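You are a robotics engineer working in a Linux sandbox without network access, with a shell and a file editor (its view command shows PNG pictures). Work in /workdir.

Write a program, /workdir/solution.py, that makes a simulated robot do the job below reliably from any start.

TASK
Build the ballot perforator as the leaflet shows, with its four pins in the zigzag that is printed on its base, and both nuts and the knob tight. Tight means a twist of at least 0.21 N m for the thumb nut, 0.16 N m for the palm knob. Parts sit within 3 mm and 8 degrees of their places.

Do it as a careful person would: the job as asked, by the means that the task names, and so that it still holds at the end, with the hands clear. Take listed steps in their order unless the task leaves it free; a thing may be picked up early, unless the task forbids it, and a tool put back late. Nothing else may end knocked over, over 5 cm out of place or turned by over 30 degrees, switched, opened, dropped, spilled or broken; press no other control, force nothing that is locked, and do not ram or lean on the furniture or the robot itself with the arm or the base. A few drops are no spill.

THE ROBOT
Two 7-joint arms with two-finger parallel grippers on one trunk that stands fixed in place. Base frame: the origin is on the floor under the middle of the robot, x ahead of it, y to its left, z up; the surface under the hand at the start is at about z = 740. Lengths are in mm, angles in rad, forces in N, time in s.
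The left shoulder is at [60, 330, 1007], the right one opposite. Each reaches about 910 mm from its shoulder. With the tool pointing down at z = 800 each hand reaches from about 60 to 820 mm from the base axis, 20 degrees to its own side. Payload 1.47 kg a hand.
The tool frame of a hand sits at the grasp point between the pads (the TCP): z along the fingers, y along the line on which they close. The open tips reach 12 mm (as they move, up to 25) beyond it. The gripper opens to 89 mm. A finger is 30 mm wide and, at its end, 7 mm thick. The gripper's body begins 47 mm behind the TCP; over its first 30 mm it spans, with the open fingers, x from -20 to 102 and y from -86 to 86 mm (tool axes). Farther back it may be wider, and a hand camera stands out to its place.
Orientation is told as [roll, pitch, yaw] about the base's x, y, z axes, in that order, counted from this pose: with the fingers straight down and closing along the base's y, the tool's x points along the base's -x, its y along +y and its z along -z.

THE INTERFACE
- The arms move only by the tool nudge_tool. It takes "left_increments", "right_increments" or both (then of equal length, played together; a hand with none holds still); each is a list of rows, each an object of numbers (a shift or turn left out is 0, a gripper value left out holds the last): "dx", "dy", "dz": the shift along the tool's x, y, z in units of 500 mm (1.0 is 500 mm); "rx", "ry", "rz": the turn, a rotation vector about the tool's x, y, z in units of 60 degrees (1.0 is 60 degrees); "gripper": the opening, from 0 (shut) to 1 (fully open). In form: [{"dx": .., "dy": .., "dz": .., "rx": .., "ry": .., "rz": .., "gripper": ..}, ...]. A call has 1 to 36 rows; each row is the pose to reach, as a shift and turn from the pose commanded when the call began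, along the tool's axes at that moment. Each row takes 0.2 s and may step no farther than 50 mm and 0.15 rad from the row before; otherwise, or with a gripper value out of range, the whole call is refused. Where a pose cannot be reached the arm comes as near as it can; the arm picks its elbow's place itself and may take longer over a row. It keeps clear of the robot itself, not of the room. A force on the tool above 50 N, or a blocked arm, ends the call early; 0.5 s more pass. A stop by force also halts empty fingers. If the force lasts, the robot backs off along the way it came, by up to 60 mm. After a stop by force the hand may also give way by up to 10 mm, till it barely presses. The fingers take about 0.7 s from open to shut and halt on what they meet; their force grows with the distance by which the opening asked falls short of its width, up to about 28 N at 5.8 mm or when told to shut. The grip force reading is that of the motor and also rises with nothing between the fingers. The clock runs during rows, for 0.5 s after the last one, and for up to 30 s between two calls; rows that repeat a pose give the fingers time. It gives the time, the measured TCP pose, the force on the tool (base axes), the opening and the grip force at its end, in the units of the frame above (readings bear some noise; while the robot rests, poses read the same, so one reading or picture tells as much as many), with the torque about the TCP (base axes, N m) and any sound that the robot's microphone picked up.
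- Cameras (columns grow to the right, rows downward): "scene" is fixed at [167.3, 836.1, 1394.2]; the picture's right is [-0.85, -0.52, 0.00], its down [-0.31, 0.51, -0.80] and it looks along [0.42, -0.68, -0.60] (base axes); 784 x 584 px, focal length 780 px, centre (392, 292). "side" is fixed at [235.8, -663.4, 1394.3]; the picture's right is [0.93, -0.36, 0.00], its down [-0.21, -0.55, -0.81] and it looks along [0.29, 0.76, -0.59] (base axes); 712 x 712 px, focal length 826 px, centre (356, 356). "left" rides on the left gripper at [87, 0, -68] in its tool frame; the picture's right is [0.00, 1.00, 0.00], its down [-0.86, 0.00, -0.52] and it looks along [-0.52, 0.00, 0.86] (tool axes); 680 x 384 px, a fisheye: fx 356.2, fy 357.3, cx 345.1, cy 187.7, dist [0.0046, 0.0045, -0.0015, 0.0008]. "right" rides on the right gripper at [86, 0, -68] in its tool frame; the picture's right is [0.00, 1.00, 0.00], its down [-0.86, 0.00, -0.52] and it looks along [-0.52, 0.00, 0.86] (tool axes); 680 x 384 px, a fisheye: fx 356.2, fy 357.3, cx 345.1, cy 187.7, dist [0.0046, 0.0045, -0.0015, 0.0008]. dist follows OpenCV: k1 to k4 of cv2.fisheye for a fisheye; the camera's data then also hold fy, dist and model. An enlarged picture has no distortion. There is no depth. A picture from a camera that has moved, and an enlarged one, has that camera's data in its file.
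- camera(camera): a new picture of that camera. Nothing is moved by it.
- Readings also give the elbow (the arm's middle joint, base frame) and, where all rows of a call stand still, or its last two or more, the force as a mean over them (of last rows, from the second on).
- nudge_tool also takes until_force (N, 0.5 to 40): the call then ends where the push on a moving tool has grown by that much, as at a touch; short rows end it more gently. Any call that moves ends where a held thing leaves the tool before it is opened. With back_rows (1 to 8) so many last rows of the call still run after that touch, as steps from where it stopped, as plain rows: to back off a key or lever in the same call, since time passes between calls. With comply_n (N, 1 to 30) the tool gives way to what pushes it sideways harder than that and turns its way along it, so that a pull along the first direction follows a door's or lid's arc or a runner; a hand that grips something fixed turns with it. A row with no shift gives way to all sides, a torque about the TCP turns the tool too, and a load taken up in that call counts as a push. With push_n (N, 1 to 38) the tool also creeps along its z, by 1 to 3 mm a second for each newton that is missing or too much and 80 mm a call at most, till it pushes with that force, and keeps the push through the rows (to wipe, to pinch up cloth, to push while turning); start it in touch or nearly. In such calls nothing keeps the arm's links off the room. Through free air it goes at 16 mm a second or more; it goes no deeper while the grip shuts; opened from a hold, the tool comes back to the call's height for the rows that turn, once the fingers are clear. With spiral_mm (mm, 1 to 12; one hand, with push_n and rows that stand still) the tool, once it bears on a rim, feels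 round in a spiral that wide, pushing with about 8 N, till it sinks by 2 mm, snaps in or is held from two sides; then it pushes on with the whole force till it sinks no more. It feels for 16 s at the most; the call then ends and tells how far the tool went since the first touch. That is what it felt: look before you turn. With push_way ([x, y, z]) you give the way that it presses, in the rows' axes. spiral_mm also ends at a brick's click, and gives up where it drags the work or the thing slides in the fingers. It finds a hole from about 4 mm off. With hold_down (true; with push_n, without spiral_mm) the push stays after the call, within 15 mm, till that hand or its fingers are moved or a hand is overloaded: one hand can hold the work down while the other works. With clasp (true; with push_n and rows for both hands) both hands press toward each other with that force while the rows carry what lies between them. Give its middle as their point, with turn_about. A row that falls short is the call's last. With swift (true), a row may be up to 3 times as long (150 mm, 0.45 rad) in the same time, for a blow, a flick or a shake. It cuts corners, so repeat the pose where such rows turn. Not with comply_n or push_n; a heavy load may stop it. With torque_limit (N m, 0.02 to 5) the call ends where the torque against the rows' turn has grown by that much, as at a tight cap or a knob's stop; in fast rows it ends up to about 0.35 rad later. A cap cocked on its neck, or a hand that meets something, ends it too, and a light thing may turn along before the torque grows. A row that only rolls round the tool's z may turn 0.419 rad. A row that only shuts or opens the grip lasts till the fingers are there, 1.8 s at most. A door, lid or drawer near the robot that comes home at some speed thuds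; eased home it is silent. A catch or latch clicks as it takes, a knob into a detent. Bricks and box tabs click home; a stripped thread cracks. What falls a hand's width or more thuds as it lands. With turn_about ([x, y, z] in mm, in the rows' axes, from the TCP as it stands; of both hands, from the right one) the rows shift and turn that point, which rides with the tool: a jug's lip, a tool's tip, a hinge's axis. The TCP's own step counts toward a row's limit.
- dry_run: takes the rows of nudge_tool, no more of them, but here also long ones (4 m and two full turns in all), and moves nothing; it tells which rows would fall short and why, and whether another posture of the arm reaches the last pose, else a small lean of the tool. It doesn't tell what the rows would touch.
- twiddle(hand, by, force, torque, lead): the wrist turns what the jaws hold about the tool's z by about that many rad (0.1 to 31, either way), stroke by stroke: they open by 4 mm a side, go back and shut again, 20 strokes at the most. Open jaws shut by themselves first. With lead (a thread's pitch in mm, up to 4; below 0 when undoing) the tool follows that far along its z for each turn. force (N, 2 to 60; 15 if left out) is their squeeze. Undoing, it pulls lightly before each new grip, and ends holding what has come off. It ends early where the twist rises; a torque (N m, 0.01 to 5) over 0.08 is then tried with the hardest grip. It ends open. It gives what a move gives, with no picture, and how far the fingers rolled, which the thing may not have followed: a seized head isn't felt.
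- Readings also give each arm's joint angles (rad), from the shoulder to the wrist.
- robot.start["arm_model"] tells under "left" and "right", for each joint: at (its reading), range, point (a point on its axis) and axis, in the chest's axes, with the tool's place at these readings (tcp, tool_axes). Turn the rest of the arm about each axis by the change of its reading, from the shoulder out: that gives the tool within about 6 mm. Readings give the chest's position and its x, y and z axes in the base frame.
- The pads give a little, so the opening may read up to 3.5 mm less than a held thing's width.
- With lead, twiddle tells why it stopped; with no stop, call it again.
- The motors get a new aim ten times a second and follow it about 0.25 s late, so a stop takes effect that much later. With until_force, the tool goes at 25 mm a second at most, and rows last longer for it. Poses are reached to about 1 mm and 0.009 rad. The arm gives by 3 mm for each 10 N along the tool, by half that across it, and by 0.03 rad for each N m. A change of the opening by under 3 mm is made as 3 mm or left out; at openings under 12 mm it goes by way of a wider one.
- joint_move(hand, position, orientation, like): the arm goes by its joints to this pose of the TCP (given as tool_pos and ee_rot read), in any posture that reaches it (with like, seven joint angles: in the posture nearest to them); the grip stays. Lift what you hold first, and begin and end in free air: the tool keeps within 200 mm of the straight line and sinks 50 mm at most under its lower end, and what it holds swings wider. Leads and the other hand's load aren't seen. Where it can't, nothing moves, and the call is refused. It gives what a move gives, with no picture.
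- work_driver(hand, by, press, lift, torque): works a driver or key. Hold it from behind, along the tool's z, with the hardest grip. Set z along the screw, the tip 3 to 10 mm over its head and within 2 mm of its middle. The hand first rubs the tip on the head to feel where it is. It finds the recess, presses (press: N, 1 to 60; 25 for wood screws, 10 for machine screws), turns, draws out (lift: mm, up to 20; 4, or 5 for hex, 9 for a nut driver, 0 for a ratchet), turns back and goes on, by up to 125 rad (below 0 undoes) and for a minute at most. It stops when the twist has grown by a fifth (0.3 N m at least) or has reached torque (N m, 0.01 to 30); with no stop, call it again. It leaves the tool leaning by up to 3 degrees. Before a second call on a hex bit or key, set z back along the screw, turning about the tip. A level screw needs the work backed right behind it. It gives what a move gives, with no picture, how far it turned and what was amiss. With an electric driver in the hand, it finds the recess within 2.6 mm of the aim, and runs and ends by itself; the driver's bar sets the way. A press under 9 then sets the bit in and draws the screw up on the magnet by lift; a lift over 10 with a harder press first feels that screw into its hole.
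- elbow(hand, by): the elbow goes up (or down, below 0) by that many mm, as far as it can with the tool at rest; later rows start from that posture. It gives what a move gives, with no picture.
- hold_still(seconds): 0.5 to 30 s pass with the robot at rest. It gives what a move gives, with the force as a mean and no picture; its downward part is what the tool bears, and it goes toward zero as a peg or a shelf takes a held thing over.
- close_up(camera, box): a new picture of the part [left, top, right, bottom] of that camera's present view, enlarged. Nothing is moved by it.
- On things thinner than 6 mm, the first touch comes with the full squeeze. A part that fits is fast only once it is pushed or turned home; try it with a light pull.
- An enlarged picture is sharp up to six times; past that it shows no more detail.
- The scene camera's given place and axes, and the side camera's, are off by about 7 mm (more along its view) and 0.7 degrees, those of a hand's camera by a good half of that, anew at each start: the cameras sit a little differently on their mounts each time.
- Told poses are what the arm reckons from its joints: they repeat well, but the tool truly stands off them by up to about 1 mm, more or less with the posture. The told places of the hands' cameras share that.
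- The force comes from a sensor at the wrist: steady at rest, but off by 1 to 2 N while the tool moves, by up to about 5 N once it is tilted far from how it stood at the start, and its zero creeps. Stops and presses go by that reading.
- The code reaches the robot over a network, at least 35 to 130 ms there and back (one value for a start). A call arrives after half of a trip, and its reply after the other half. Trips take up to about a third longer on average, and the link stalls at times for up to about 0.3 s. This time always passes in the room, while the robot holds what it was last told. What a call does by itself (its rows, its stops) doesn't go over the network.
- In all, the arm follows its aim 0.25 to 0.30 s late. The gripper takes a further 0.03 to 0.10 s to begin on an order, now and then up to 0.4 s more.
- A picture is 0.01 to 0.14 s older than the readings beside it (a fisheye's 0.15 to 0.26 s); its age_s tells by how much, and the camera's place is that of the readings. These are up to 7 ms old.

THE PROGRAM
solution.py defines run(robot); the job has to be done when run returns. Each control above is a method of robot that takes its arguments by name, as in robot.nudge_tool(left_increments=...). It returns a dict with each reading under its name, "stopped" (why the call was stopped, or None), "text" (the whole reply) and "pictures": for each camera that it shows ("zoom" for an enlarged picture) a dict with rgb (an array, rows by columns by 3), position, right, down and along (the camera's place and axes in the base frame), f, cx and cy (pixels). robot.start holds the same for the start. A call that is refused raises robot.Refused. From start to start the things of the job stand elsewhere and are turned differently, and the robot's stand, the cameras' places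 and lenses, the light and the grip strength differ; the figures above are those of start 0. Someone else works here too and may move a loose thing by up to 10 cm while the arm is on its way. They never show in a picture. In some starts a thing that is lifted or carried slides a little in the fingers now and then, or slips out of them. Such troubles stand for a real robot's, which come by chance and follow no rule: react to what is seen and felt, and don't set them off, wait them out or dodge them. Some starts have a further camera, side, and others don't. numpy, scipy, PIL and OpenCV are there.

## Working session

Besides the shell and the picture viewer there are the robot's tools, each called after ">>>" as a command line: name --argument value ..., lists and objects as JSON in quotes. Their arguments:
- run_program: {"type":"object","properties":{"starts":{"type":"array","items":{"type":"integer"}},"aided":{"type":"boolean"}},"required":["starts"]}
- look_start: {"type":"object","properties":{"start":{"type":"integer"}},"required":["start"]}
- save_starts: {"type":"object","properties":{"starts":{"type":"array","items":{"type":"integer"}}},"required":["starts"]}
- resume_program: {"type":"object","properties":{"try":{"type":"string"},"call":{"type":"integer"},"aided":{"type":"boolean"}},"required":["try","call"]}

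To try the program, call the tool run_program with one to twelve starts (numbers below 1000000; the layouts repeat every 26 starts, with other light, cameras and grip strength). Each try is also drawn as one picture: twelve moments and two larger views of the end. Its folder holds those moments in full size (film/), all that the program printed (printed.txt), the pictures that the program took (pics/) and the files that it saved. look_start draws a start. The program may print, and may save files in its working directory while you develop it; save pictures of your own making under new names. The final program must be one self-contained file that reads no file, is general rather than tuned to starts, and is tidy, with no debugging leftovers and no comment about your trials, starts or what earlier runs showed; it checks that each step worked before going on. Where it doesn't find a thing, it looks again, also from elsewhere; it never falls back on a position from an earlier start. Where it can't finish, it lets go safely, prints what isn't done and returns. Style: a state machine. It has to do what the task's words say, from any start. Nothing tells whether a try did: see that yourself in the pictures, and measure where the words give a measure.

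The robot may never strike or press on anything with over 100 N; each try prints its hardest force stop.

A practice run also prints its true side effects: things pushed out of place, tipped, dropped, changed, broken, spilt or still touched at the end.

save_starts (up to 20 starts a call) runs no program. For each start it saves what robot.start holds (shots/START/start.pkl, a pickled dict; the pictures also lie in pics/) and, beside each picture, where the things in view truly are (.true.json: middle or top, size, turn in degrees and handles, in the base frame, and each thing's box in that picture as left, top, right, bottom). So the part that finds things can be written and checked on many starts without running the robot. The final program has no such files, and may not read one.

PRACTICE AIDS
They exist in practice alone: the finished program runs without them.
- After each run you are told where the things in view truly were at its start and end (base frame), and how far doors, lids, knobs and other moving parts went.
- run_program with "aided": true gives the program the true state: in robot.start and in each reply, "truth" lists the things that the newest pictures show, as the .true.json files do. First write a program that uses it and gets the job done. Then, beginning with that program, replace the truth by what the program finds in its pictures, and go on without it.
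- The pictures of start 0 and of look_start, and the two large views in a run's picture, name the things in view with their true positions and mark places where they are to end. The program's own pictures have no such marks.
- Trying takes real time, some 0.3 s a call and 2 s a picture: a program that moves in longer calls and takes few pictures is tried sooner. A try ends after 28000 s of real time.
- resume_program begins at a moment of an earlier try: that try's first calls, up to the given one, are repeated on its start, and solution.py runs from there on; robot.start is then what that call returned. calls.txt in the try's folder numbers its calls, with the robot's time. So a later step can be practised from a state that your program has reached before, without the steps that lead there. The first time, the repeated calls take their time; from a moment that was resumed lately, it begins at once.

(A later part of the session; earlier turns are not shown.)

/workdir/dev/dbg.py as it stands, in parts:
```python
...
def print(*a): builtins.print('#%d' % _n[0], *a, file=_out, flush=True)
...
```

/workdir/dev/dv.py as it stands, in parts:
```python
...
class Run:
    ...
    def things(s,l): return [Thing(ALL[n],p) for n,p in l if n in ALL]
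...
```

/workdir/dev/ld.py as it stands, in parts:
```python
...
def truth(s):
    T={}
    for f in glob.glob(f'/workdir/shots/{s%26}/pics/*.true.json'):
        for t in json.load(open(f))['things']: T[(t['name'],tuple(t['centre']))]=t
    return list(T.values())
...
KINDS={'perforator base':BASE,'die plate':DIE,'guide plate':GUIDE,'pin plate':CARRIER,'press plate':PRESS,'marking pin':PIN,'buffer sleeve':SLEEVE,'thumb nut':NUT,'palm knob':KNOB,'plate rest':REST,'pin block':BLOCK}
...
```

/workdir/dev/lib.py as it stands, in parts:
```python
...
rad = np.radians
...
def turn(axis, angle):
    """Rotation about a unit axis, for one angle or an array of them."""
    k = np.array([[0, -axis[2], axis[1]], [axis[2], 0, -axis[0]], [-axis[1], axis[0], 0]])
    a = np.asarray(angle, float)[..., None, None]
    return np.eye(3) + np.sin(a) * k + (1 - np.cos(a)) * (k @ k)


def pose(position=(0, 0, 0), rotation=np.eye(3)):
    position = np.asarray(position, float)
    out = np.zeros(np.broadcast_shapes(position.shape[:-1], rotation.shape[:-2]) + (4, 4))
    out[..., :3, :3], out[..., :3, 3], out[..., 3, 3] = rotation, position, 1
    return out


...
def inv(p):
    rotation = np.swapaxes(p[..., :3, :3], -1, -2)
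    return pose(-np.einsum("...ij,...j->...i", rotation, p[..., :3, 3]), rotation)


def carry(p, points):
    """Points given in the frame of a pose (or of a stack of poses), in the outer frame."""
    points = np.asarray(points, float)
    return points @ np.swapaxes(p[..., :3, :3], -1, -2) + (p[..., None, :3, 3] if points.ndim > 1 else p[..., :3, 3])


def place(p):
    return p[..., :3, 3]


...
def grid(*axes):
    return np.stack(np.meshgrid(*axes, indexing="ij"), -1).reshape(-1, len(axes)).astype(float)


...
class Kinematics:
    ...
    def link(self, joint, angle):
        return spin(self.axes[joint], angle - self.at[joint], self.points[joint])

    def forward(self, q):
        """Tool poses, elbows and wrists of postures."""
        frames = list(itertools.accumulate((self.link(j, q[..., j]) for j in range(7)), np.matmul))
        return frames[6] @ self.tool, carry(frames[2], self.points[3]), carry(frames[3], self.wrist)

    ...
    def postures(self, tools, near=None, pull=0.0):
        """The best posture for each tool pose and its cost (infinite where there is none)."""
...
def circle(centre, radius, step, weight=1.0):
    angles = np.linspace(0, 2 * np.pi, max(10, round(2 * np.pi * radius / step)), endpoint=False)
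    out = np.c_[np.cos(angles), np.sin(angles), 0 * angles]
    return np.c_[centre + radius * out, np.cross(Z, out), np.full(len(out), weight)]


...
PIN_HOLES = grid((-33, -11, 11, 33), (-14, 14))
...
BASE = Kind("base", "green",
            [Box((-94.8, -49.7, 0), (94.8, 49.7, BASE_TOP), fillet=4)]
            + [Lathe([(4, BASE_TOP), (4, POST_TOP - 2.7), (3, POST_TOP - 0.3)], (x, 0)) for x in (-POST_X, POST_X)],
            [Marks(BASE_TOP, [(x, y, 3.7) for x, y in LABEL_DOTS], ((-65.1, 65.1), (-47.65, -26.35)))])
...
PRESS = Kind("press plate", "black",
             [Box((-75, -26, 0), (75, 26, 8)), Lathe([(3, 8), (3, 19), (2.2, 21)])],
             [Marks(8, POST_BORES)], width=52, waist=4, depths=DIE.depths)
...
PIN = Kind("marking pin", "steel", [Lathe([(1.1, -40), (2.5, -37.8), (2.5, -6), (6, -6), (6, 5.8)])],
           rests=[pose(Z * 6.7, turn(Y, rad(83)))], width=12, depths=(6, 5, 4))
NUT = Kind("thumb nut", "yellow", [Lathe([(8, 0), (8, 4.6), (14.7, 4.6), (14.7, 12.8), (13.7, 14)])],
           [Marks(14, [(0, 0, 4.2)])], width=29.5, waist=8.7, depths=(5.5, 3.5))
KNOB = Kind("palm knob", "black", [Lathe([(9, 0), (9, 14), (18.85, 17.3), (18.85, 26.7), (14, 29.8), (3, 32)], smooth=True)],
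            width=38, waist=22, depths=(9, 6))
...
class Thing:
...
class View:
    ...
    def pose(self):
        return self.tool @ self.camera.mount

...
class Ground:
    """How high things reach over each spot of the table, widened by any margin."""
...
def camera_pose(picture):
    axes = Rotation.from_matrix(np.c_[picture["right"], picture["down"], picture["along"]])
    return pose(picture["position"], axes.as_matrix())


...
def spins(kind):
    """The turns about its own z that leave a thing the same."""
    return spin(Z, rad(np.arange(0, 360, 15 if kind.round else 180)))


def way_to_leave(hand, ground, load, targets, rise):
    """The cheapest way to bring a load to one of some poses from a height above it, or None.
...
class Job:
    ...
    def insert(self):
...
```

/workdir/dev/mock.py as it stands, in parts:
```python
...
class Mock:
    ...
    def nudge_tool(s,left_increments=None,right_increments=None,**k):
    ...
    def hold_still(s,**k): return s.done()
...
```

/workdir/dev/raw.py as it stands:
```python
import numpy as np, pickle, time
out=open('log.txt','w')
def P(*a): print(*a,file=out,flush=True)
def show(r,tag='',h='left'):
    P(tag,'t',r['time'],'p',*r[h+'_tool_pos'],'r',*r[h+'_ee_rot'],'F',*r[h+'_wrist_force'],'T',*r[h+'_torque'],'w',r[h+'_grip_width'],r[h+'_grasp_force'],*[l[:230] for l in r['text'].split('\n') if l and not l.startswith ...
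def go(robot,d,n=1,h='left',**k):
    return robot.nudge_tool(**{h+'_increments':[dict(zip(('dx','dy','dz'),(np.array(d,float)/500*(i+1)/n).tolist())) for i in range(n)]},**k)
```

View /workdir/runs/012_start0/film.png

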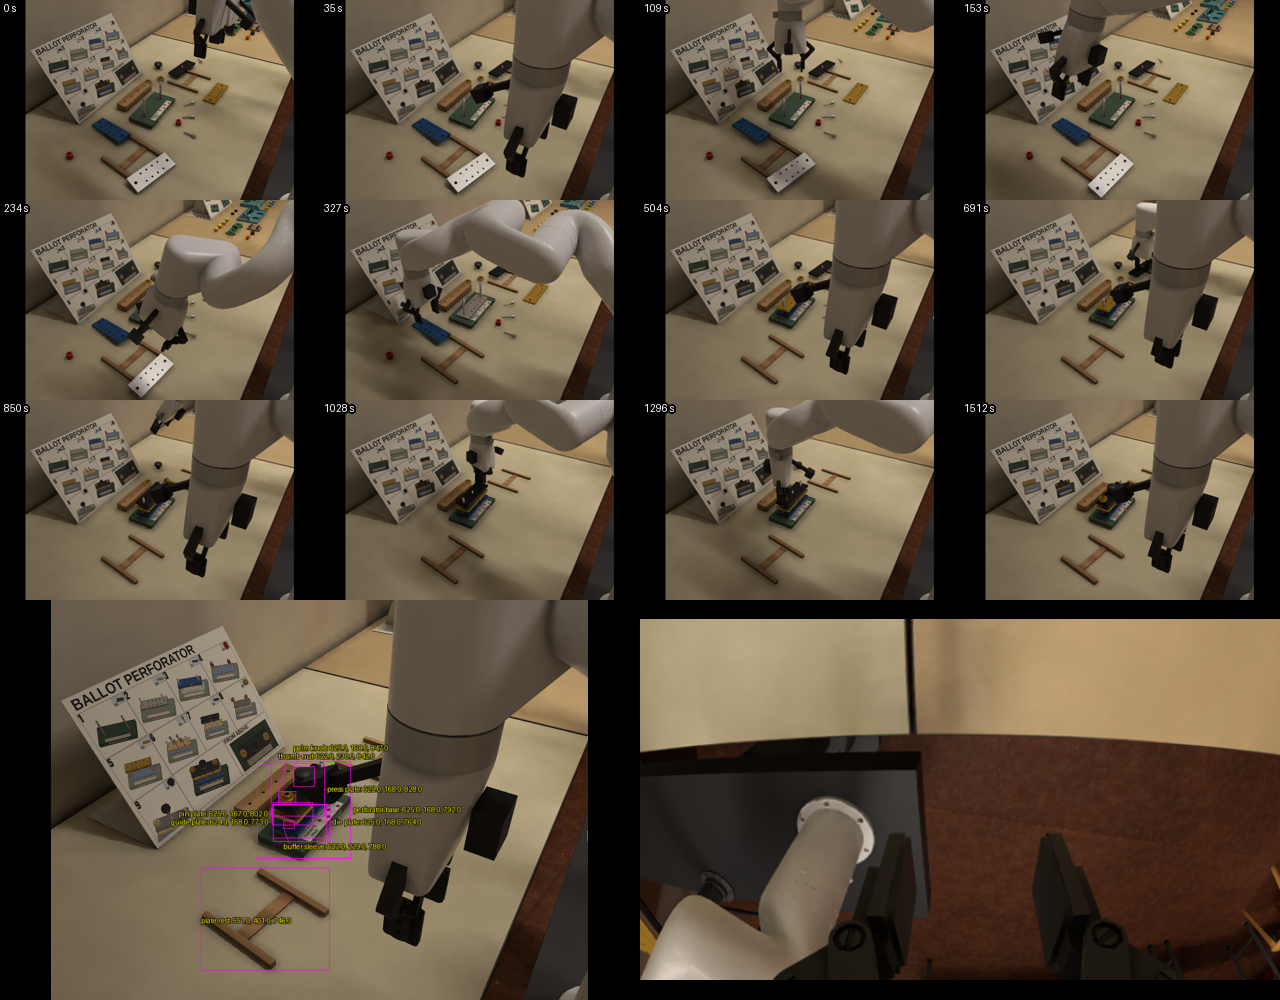

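```bash
cd /workdir; cp solution.py dev/last_solution.py; cat dev/raw.py > solution.py; cat >> solution.py <<'E'
def roll(robot,a,n,**k):
    return robot.nudge_tool(left_increments=[dict(rz=a*(i+1)/n/(np.pi/3)) for i in range(n)],**k)
def run(robot):
    r=robot.start
    if 'left_tool_pos' not in r: r=robot.hold_still(seconds=.5)
    show(r,'start'); P(r['left_joint angles'],r['left_elbow'])
    if r['time']<700:
        pickle.dump([r['left_joint angles'],robot.camera(camera='scene')['pictures'],robot.camera(camera='side')['pictures']],open('p.pkl','wb')); return
    q0=r['left_joint angles'][6]; r=show(roll(robot,.3,2,push_n=3,torque_limit=.22),'first'); sg=np.sign(r['left_joint angles'][6]-q0); P('sign',sg,r['left_joint angles'])
    for k in range(60):
        if sg*r['left_joint angles'][6]>1.7:
            show(robot.nudge_tool(left_increments=[dict(gripper=46/89)]),'open')
            r=show(roll(robot,-4.0,10),'back'); P(r['left_joint angles'])
            r=show(robot.nudge_tool(left_increments=[dict(gripper=0)]),'shut')
        r=show(roll(robot,1.0,7,push_n=2,torque_limit=.08),'roll')
        if r['stopped']: break
    for k in range(12):
        r=show(roll(robot,.06,2),'tight')
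        if abs(r['left_torque'][2])>.3: break
    show(robot.hold_still(seconds=2),'hold')
    show(robot.nudge_tool(left_increments=[dict(gripper=46/89)]),'open')
    show(go(robot,(0,0,-50),3))
E
```

```text
(no output)
```

>>> resume_program --try "012_start0" --call 327

```text
start 0: the program ran to its end; ended at 579 s after 2 calls; force stops 0; side effects: pf pin0 is still touched; picture: runs/013_start0/film.png
truly, at the start (base frame, mm): perforator base middle [625.0, 168.0, 792.0], turned -88.0 degrees; die plate middle [465.0, 421.0, 753.0], turned 75.0 degrees; guide plate middle [689.0, 344.0, 751.0], turned 170.0 degrees; pin plate middle [459.0, -66.0, 744.0], turned -91.0 degrees; press plate middle [668.0, -157.0, 762.0], turned 83.0 degrees; marking pin middle [524.0, 60.0, 745.0], turned -33.0 degrees; marking pin middle [488.0, 134.0, 745.0], turned -59.0 degrees; marking pin middle [444.0, 215.0, 745.0], turned -90.0 degrees; marking pin middle [638.0, -291.0, 745.0], turned -136.0 degrees; buffer sleeve middle [503.0, 186.0, 750.0], turned -67.0 degrees; buffer sleeve middle [725.0, 503.0, 750.0], turned 179.0 degrees; thumb nut middle [750.0, 15.0, 747.0], turned 88.0 degrees; thumb nut middle [716.0, -38.0, 747.0], turned 148.0 degrees; palm knob middle [782.0, -123.0, 756.0], turned -147.0 degrees; plate rest middle [600.0, -97.0, 746.0], turned -92.0 degrees; plate rest middle [551.0, 401.0, 746.0], turned -97.0 degrees
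truly, at the end (base frame, mm): perforator base middle [625.0, 168.0, 792.0], turned -88.0 degrees; die plate middle [625.0, 168.0, 764.0], turned 92.0 degrees; guide plate middle [624.0, 168.0, 773.0], turned 92.0 degrees; pin plate middle [625.0, 167.0, 802.0], turned -87.0 degrees; press plate middle [668.0, -157.0, 762.0], turned 83.0 degrees; marking pin middle [610.0, 177.0, 821.0], turned 58.0 degrees; marking pin middle [488.0, 134.0, 745.0], turned -59.0 degrees; marking pin middle [612.0, 134.0, 795.0], turned 102.0 degrees; marking pin middle [638.0, -291.0, 745.0], turned -136.0 degrees; buffer sleeve middle [622.0, 229.0, 788.0], turned -61.0 degrees; thumb nut middle [750.0, 15.0, 747.0], turned 88.0 degrees; thumb nut middle [716.0, -38.0, 747.0], turned 148.0 degrees; palm knob middle [782.0, -123.0, 756.0], turned -147.0 degrees; pin block middle [730.0, 140.0, 755.0], turned -90.0 degrees; plate rest middle [551.0, 401.0, 746.0], turned -98.0 degrees; plate rest middle [600.0, -97.0, 746.0], turned -92.0 degrees
```

>>> resume_program --try "012_start0" --call 687

```text
start 0: the program ran to its end; ended at 1610 s after 121 calls; force stops 0; side effects: none; picture: runs/014_start0/film.png
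truly, at the start (base frame, mm): perforator base middle [625.0, 168.0, 792.0], turned -88.0 degrees; die plate middle [465.0, 421.0, 753.0], turned 75.0 degrees; guide plate middle [689.0, 344.0, 751.0], turned 170.0 degrees; pin plate middle [459.0, -66.0, 744.0], turned -91.0 degrees; press plate middle [668.0, -157.0, 762.0], turned 83.0 degrees; marking pin middle [524.0, 60.0, 745.0], turned -33.0 degrees; marking pin middle [488.0, 134.0, 745.0], turned -59.0 degrees; marking pin middle [444.0, 215.0, 745.0], turned -90.0 degrees; marking pin middle [638.0, -291.0, 745.0], turned -136.0 degrees; buffer sleeve middle [503.0, 186.0, 750.0], turned -67.0 degrees; buffer sleeve middle [725.0, 503.0, 750.0], turned 179.0 degrees; thumb nut middle [750.0, 15.0, 747.0], turned 88.0 degrees; thumb nut middle [716.0, -38.0, 747.0], turned 148.0 degrees; palm knob middle [782.0, -123.0, 756.0], turned -147.0 degrees; plate rest middle [600.0, -97.0, 746.0], turned -92.0 degrees; plate rest middle [551.0, 401.0, 746.0], turned -97.0 degrees
truly, at the end (base frame, mm): perforator base middle [624.0, 168.0, 792.0], turned -88.0 degrees; die plate middle [625.0, 168.0, 764.0], turned 92.0 degrees; guide plate middle [624.0, 167.0, 773.0], turned 92.0 degrees; pin plate middle [625.0, 168.0, 802.0], turned -88.0 degrees; press plate middle [625.0, 168.0, 828.0], turned 92.0 degrees; marking pin middle [610.0, 178.0, 795.0], turned 39.0 degrees; marking pin middle [612.0, 134.0, 795.0], turned 103.0 degrees; marking pin middle [637.0, 202.0, 795.0], turned 103.0 degrees; buffer sleeve middle [622.0, 230.0, 788.0], turned -60.0 degrees; thumb nut middle [622.0, 230.0, 842.0], turned 8.0 degrees; thumb nut middle [694.0, -73.0, 747.0], turned 133.0 degrees; palm knob middle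 [625.0, 168.0, 844.0], turned -84.0 degrees; pin block middle [730.0, 140.0, 755.0], turned -90.0 degrees; plate rest middle [508.0, 81.0, 746.0], turned -82.0 degrees; leaflet middle [913.0, 167.0, 873.0], turned -89.0 degrees; plate rest middle [551.0, 401.0, 746.0], turned -98.0 degrees
```

```bash
cd /workdir; cat runs/013_start0/log.txt | cut -c1-150; sed -E 's/hardest press.*far: 1//' runs/014_start0/log.txt | cut -c1-210 | awk 'NR<16 || NR%9==0' ; tail -4 runs/014_start0/log.txt | cut -c1-130
```

```text
start t 579.2 p 593.7 184.6 850.9 r 0.009 1.454 2.675 F -1.6 2.6 -0.1 T -0.03 -0.07 -0.21 w 12.0 28.1 the left forearm leant on something, up to 48 N 
[-0.342, 0.958, 0.454, 2.379, -0.459, -1.403, -0.393] [318.9, 398.1, 1137.1]
start t 1378.8 p 623.5 168.2 874.7 r -0.04 0.029 0.914 F 0.0 0.1 0.4 T 0.06 -0.02 0.03 w 54.7 0.0  fingers rolled: 2.007 strokes: 2
[-0.016, 0.48, 0.333, 1.705, -0.134, 0.956, -1.871] [239.1, 316.1, 1244.1]
first t 1379.7 p 624.5 168.5 872.6 r -0.05 0.018 0.62 F 0.0 0.8 0.1 T -0.03 -0.04 0.03 w 54.7 0.2 
sign -1.0 [-0.061, 0.492, 0.386, 1.705, -0.162, 0.953, -2.15]
open t 1380.7 p 623.9 168.3 872.6 r -0.051 0.019 0.619 F 0.0 0.2 0.2 T 0.04 -0.01 0.02 w 46.0 0.1 
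back t 1383.3 p 623.6 168.0 872.7 r 0.021 -0.052 -1.662 F -0.3 0.5 0.4 T 0.01 -0.04 0.03 w 46.0 0.0 
[0.485, 0.471, -0.26, 1.709, 0.202, 0.955, 1.618]
shut t 1384.5 p 623.8 168.1 872.7 r 0.019 -0.051 -1.663 F 0.1 0.5 0.5 T -0.01 -0.01 0.03 w 37.6 27.4 
roll t 1387.8 p 623.4 168.1 872.7 r 0.046 -0.014 -2.667 F -0.3 1.0 0.6 T 0.05 0.08 0.03 w 37.6 27.9 
roll t 1390.6 p 623.4 168.3 872.3 r 0.038 0.038 2.618 F -1.9 2.4 3.5 T 0.05 0.15 0.06 w 37.6 27.5 
roll t 1392.6 p 623.1 168.8 872.9 r -0.002 0.049 1.618 F -2.6 2.2 2.6 T 0.1 0.31 0.05 w 37.6 27.8 
roll t 1394.6 p 622.4 169.6 873.5 r -0.037 0.021 0.618 F -4.3 3.2 2.8 T 0.31 0.29 0.06 w 37.6 27.5 
open t 1396.0 p 622.4 169.5 873.6 r -0.035 0.021 0.614 F 0.1 0.2 0.3 T 0.04 0.0 0.02 w 46.0 0.1 
back t 1398.7 p 623.4 167.9 874.3 r 0.023 -0.051 -1.663 F 0.1 0.2 0.4 T 0.03 -0.01 0.03 w 46.4 0.1 
[0.461, 0.466, -0.229, 1.71, 0.182, 0.953, 1.63]
roll t 1405.4 p 623.5 168.4 874.1 r 0.035 0.037 2.616 F -2.2 2.4 0.8 T -0.01 0.08 0.03 w 37.6 27.7 
roll t 1422.8 p 623.2 169.4 875.2 r -0.005 0.052 1.618 F -3.2 2.8 2.4 T 0.03 0.29 0.05 w 37.2 27.1 
roll t 1440.2 p 622.9 169.3 875.8 r -0.038 0.021 0.62 F -2.6 2.7 1.8 T 0.29 0.15 0.06 w 36.9 27.8 
open t 1456.6 p 624.3 168.3 876.2 r -0.049 0.021 0.616 F 0.2 0.2 0.2 T 0.03 0.01 0.02 w 45.6 0.1 
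back t 1473.5 p 623.8 167.9 877.5 r 0.015 -0.049 -1.668 F 0.3 0.5 0.2 T -0.01 0.02 0.02 w 46.0 0.0 
[0.407, 0.459, -0.169, 1.707, 0.15, 0.958, 1.651]
shut t 1506.1 p 624.4 168.4 877.9 r 0.023 -0.052 -1.667 F 0.2 0.6 0.7 T -0.02 0.02 0.01 w 35.5 27.5 
roll t 1521.9 p 623.4 168.7 883.9 r 0.049 -0.012 -2.669 F 0.6 0.5 0.8 T 0.02 0.09 0.02 w 0.0 23.2 
roll t 1537.2 p 623.7 168.4 884.2 r 0.035 0.04 2.611 F 0.5 -0.4 2.1 T 0.02 0.09 0.03 w 0.0 22.1 
roll t 1552.8 p 623.4 168.7 884.2 r -0.012 0.049 1.613 F -0.4 0.7 3.4 T 0.02 0.06 0.03 w 0.0 15.0 
roll t 1567.8 p 623.2 169.2 884.4 r -0.051 0.018 0.612 F 0.5 0.2 0.7 T 0.03 0.03 0.03 w 0.0 21.9 
open t 1582.0 p 623.9 168.8 883.3 r -0.05 0.021 0.616 F 0.3 0.3 0.4 T 0.02 0.02 0.03 w 45.6 0.0 
tight t 1595.8 p 623.7 168.7 884.1 r -0.047 0.012 0.494 F -0.6 0.6 0.8 T -0.01 -0.03 0.04 w 0.0 22.4 
tight t 1604.6 p 623.2 168.0 884.1 r -0.049 -0.019 -0.047 F -0.6 -0.8 3.1 T -0.05 0.05 0.04 w 0.0 22.3 
tight t 1605.6 p 623.1 168.2 884.1 r -0.051 -0.018 -0.105 F 0.5 -1.0 2.9 T 0.02 0.05 0.04 w 0.0 22.4 hardest press of base, trunk 
hold t 1608.1 p 623.1 168.4 884.1 r -0.051 -0.018 -0.105 F 0.6 -0.7 2.7 T 0.01 0.07 0.03 w 0.0 22.2 hardest press of base, trunk o
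open t 1609.3 p 623.3 169.0 883.4 r -0.048 -0.024 -0.104 F 0.2 0.6 0.7 T -0.02 0.02 0.03 w 46.0 0.1 hardest press of base, trunk o
 t 1610.5 p 622.2 171.3 933.5 r -0.049 -0.026 -0.105 F -0.2 0.6 -0.1 T -0.02 -0.05 0.03 w 45.6 0.0 hardest press of base, trunk or
```

```bash
cd /workdir/dev; cat > /tmp/a.py <<'E'
import sys; sys.path.insert(0,'/workdir/dev')
from dv import *; import mock
m=mock.Mock(0); a=m.H['left'].arm
q,p1,p2=pickle.load(open('../runs/013_start0/p.pkl','rb'))
ims=[]
def ov(q,p,a):
    q=np.array(q); F=list(itertools.accumulate((a.link(j,q[j]) for j in range(7)),np.matmul))
    t,e,w=a.forward(q); a4=F[2][:3,:3]@a.axes[3]; a5=F[3][:3,:3]@a.axes[4]; a6=F[4][:3,:3]@a.axes[5]; print('wrist',w,'a5',a5,'a6',a6)
    C=camera_pose(p); im=(255*(p['rgb'][:,:,::-1]/255.)**.7).astype(np.uint8).copy()
    def px(P): l=carry(inv(C),P); return tuple(np.rint(np.array([p['cx'],p['cy']])+p['f']*l[:2]/l[2]).astype(int).tolist()),p['f']/l[2]
    for P,c,r in [(w,(0,0,255),40),(w+50*a6,(0,255,0),3),(w+100*a6,(0,255,0),3),(w-50*a6,(255,0,0),3),(w-100*a6,(255,0,0),3),(e,(0,255,255),50),(e+100*a4,(0,255,0),3),(e-100*a4,(255,0,0),3),(carry(t,-247*Z),(255,0,255),40)]+[(w-k*a5*np.sign(a5@(w-e)),(255,255,0),40) for k in (100,200,340)]:
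        u,s=px(P); cv2.circle(im,u,int(r*s)+1,c,1 if r>5 else -1)
    return im
ims=[ov(q,p1['scene'],a),ov(q,p2['side'],a)]
cv2.imwrite('../v/a.png',np.hstack([ims[0],ims[1][:584]]))
E
python /tmp/a.py
```

```text
wrist [355.17 274.22 809.98] a5 [0.12 0.36 0.92] a6 [ 0.38  0.84 -0.38]
wrist [355.17 274.22 809.98] a5 [0.12 0.36 0.92] a6 [ 0.38  0.84 -0.38]
```

View /workdir/v/a.png

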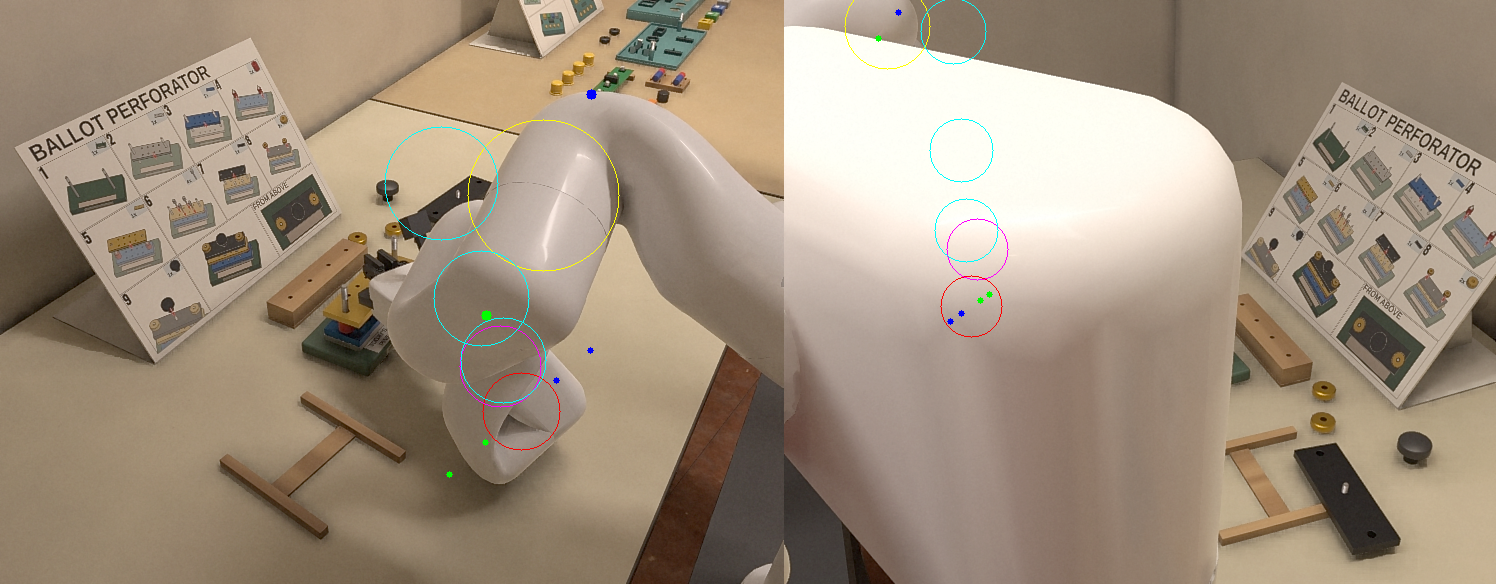

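```bash
cd /workdir; grep -n -B4 -A7 REFUSED runs/012_start0/log.txt | sed -E 's/hardest.*//' | cut -c1-130; cat dev/t_plan.py dev/build.sh dev/par.sh; cat > /tmp/a.py <<'E'
import sys; sys.path.insert(0,'/workdir/dev')
from dv import *; import mock
for s,n in ((11,278),(0,None)):
    m=mock.Mock(s); r=Run(f'012_start{s}')
    if n is None: n=[int(l.split()[0][1:]) for l in open(r.dir+'/log.txt') if 'REFUSED' in l][0]+1
    f=[f for f in r.fits if f['n']==n][0]; v=r.d['views'][n]; H=m.H[v['hand']]
    T=r.things(r.d['things']); base=[t for t in T if t.kind is BASE][0]; T=[t for t in T if t.kind not in (PIN,NUT,KNOB) and not (s==0 and t.kind is PRESS)]
    load=Thing(PIN,inv(v['tool'])@f['pose'])
    for x,y in PIN_HOLES[:8:3]:
        w=way_to_leave(H,Ground(T),load,base.pose@pose((x,y,72))@spins(PIN),64)
        print(s,place(w.tool),w.joints,H.arm.forward(w.joints)[1:],w.cost)
    print('at',place(v['tool']),v['tool'][:3,2],H.arm.postures(v['tool'][None]))
E
python /tmp/a.py
```

```text
451-#343   fit marking pin q 0.58 [ 0.31 -0.22 -0.31] [ 0.01 -0.12  0.06]
452-#343 align
453-#344     l nudge 4  p 429.3 136.8 921.3 F 0.1 0.5 -0.3 w 12.0 27.7 
454-#345     l joint   p 495.4 87.0 999.7 F -0.5 1.2 -0.2 w 12.0 27.9 
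455:#346    REFUSED joint_move joint_move was refused: it found no way there; nothing moved
456-#346 Setback: joint_move was refused: it found no way there; nothing moved.
457-#346 recover
458-#346 inspect
459-#347   fit marking pin q 0.74 [ 0.39 -0.   -0.3 ] [-0.02  0.06 -0.14]
460-#347 align
461-#348     l joint   p 611.7 78.5 948.2 F -1.6 1.9 0.2 w 12.0 28.4 
462-#349     l joint   p 619.7 155.7 948.1 F -1.9 1.9 -0.6 w 12.0 27.7 
from ld import *; import time,types
ALL={k.name:k for k in [*KINDS.values(),LEAFLET]}
def desc(t,th):
    L=inv(t.tool)@th.pose; w=carry(L,th.kind.waist*Z)
    return '%s p%d r%d x%d b%.0f'%(t.hand.side[0],round(np.degrees(np.arcsin(t.tool[2,0]))),round(np.degrees(np.arcsin(t.tool[2,1]))),round(w[0]),tip_reach(th.kind.width)-w[2])
SEATS={DIE:[(0,0,20)],GUIDE:[(0,0,28)],SLEEVE:[(-62,0,38),(62,0,38)],CARRIER:[(0,0,58)],PIN:[(-33,14,72),(-11,-14,72),(11,14,72),(33,-14,72)],PRESS:[(0,0,78)],NUT:[(-62,0,86),(62,0,86)],KNOB:[(0,0,86)]}
if __name__=='__main__':
  for s in map(int,sys.argv[1:]):
    link=Link(types.SimpleNamespace(start=pickle.load(open(f'/workdir/shots/{s}/start.pkl','rb')))); hands=[Hand(link,h) for h in HANDS]
    T=[Thing(ALL[n],p) for n,p in pickle.load(open(f'things{s}.pkl','rb'))]; B=[t for t in T if t.kind is BASE][0]; built=[]; line=[]; t0=time.time()
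    for k,seats in SEATS.items():
        seats=list(seats)
        for th in [t for t in T if t.kind is k]:
            T.remove(th); g=Ground(T+built); takes=ways_to_take(hands,g,th); tg=np.concatenate([B.pose@pose(x)@spins(k) for x in seats])
            b,c=best_pair(takes,g,th,tg,130-seats[0][2] if k is not PIN else 60); i=0
            if b:
                l=way_to_leave(b.hand,g,Thing(k,inv(b.tool)@th.pose),tg,60); i=l.index//len(spins(k))
                if c>3.5 or s==0: line.append(f'{k.name}: {desc(b,th)} {b.cost:.1f}/{c:.1f};')
            else: line.append(f'{k.name}: RELAY {desc(takes[0],th)} {takes[0].cost:.1f};' if takes else f'{k.name}: NONE {th.middle.round()};')
            built.append(Thing(k,B.pose@pose(seats.pop(i))))
    print(s,'%.0fs'%(time.time()-t0),*line,flush=True)
#!/bin/bash
# builds dev/lib.py (for offline use) and, with arguments, solution.py = src + the given files
cd /workdir; cat src/*.py > dev/lib.py
if [ "$1" = final ]; then cat src/*.py > solution.py; elif [ -n "$1" ]; then cat src/*.py "$@" > solution.py; fi
#!/bin/bash
# par.sh script.py items... : runs the script on two cores
cd /workdir/dev; export OMP_NUM_THREADS=1 OPENBLAS_NUM_THREADS=1; s=$1; shift; a=("$@"); n=$(( (${#a[@]}+1)/2 ))
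python $s "${a[@]:0:$n}" > /tmp/a.txt 2>&1 & python $s "${a[@]:$n}" > /tmp/b.txt 2>&1; wait; cat /tmp/a.txt /tmp/b.txt
11 [485.66 252.23 825.65] [-0.5   0.88  0.25  1.68  0.76  1.75 -2.6 ] (array([ 292.65,  442.19, 1155.2 ]), array([549.31, 484.37, 919.28])) 1.3469100967950205
11 [519.43 230.5  828.67] [-0.24  1.09  0.08  1.22  0.76  2.05 -2.55] (array([ 337.75,  392.14, 1094.66]), array([638.73, 440.45, 920.33])) 0.7532982496875797
11 [467.32 168.71 825.51] [ 1.52  1.12 -0.51  2.61  1.08 -1.2   0.65] (array([ 100.87,   48.41, 1094.67]), array([212.04, 191.77, 794.  ])) 0.9950605378846358
at [526.3  116.46 944.06] [ 0.92 -0.06 -0.39] (array([[ 0.9 ,  0.26, -0.1 ,  2.59,  0.85, -0.95, -0.15]]), array([0.11]))
0 [589.55 199.49 826.97] [ 1.1   1.13 -0.62  2.37  0.63 -1.28  0.6 ] (array([ 216.5 ,   92.05, 1093.69]), array([335.56, 232.98, 794.9 ])) 1.1994799538501009
0 [630.9  196.52 829.91] [-0.65  0.85  0.56  1.89  1.35  1.08 -2.6 ] (array([ 275.39,  457.57, 1168.08]), array([524.03, 411.71, 924.39])) 2.234436874327498
0 [594.08 142.63 827.  ] [-0.47  1.19  0.71  2.33 -0.43 -1.34 -0.7 ] (array([ 331.19,  430.14, 1078.26]), array([348.45, 217.23, 799.54])) 1.3331081841166355
at [ 495.05   86.42 1000.12] [ 0.34 -0.25 -0.91] (array([[ 0.41, -0.2 ,  0.08,  2.31,  0.13,  0.6 , -1.75]]), array([0.01]))
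```

```bash
cd /workdir; grep -A1 -h " verify$" runs/012_start{0,11}/log.txt | grep fit | cut -c1-90; cat > /tmp/a.py <<'E'
import sys; sys.path.insert(0,'/workdir/dev')
from dv import *; import mock
ims=[]
for s in range(26):
    im=np.full((260,360,3),255,np.uint8)
    for t in truth(s):
        if t['name'] not in KINDS and t['name']!='leaflet': continue
        c=np.array(t['centre']); sz=np.array(t['size']); P=carry(pose(c,turn(Z,rad(t['yaw']))),grid((-.5,.5),(-.5,.5),[0])[[0,1,3,2]]*sz)
        col={'perforator base':(0,140,0),'die plate':(150,150,150),'guide plate':(255,0,0),'pin plate':(0,220,220),'press plate':(0,0,0),'marking pin':(255,0,255),'buffer sleeve':(0,0,255),'thumb nut':(0,160,220),'palm knob':(0,0,0)}.get(t['name'])
        pts=np.c_[(680-P[:,1])/3,(1000-P[:,0])/3].astype(np.int32)
        cv2.fillConvexPoly(im,pts,col) if col else cv2.polylines(im,[pts],True,(40,90,140))
    for y in (330,-330): cv2.circle(im,(int((680-y)/3),int(940/3)),int(710/3),(200,200,200))
    cv2.putText(im,str(s),(5,20),0,.6,(0,0,0)); cv2.rectangle(im,(0,0),(359,259),(0,0,0)); ims.append(im)
ims+=[ims[0]*0]*4
cv2.imwrite('/workdir/v/a.png',np.vstack([np.hstack(ims[i*5:i*5+5]) for i in range(6)]))
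E
python /tmp/a.py
```

```text
#163   fit die plate q 0.89 [ 0.4  -0.12 -0.75] [-0.16  0.03 -0.01]
#188   fit guide plate q 0.86 [-0.44 -0.09 -0.3 ] [ 0.04 -0.09  0.01]
#221   fit buffer sleeve q 0.81 [-0.39 -0.98  1.16] [ 0.4  -0.03 -0.  ]
#254   fit buffer sleeve q 0.82 [ 0.19 -0.62  1.3 ] [ 0.41  0.05 -0.  ]
#275   fit pin plate q 0.87 [ 0.22 -0.1  -0.25] [-0.11 -0.05  0.28]
#301   fit marking pin q 0.70 [-0.09 -0.01  1.75] [ 0.04  0.06 -0.  ]
#330   fit marking pin q 0.74 [-0.54 -0.44  0.6 ] [ 0.03 -0.05 -0.  ]
#364   fit marking pin q 0.71 [-0.89 -0.2   0.65] [ 0.   -0.08  0.  ]
#394   fit marking pin q 0.70 [-0.52 -0.38  1.28] [ 0.03 -0.04 -0.  ]
#467   fit press plate q 0.83 [-0.51  1.49  1.08] [ 0.09 -0.03 -0.01]
#552   fit thumb nut q 0.56 [ 1.92 -1.94  2.36] [ 0.04 -0.04 -0.  ]
#648   fit thumb nut q 0.79 [-0.64  0.35  3.49] [-0.07  0.1   0.  ]
#703   fit palm knob q 0.82 [1.46 0.37 5.1 ] [ 0.02  0.15 -0.  ]
#75   fit die plate q 0.84 [-0.24  0.06  0.26] [-0.06 -0.01  0.06]
#153   fit guide plate q 0.86 [-0.48  0.13 -0.27] [ 0.02 -0.05  0.05]
#189   fit buffer sleeve q 0.81 [ 0.06 -0.94  0.57] [ 0.39 -0.08  0.  ]
#232   fit buffer sleeve q 0.86 [ 0.17  0.15 -0.1 ] [0.37 0.33 0.  ]
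#259   fit pin plate q 0.87 [-0.05  0.27 -0.51] [0.07 0.02 0.07]
```

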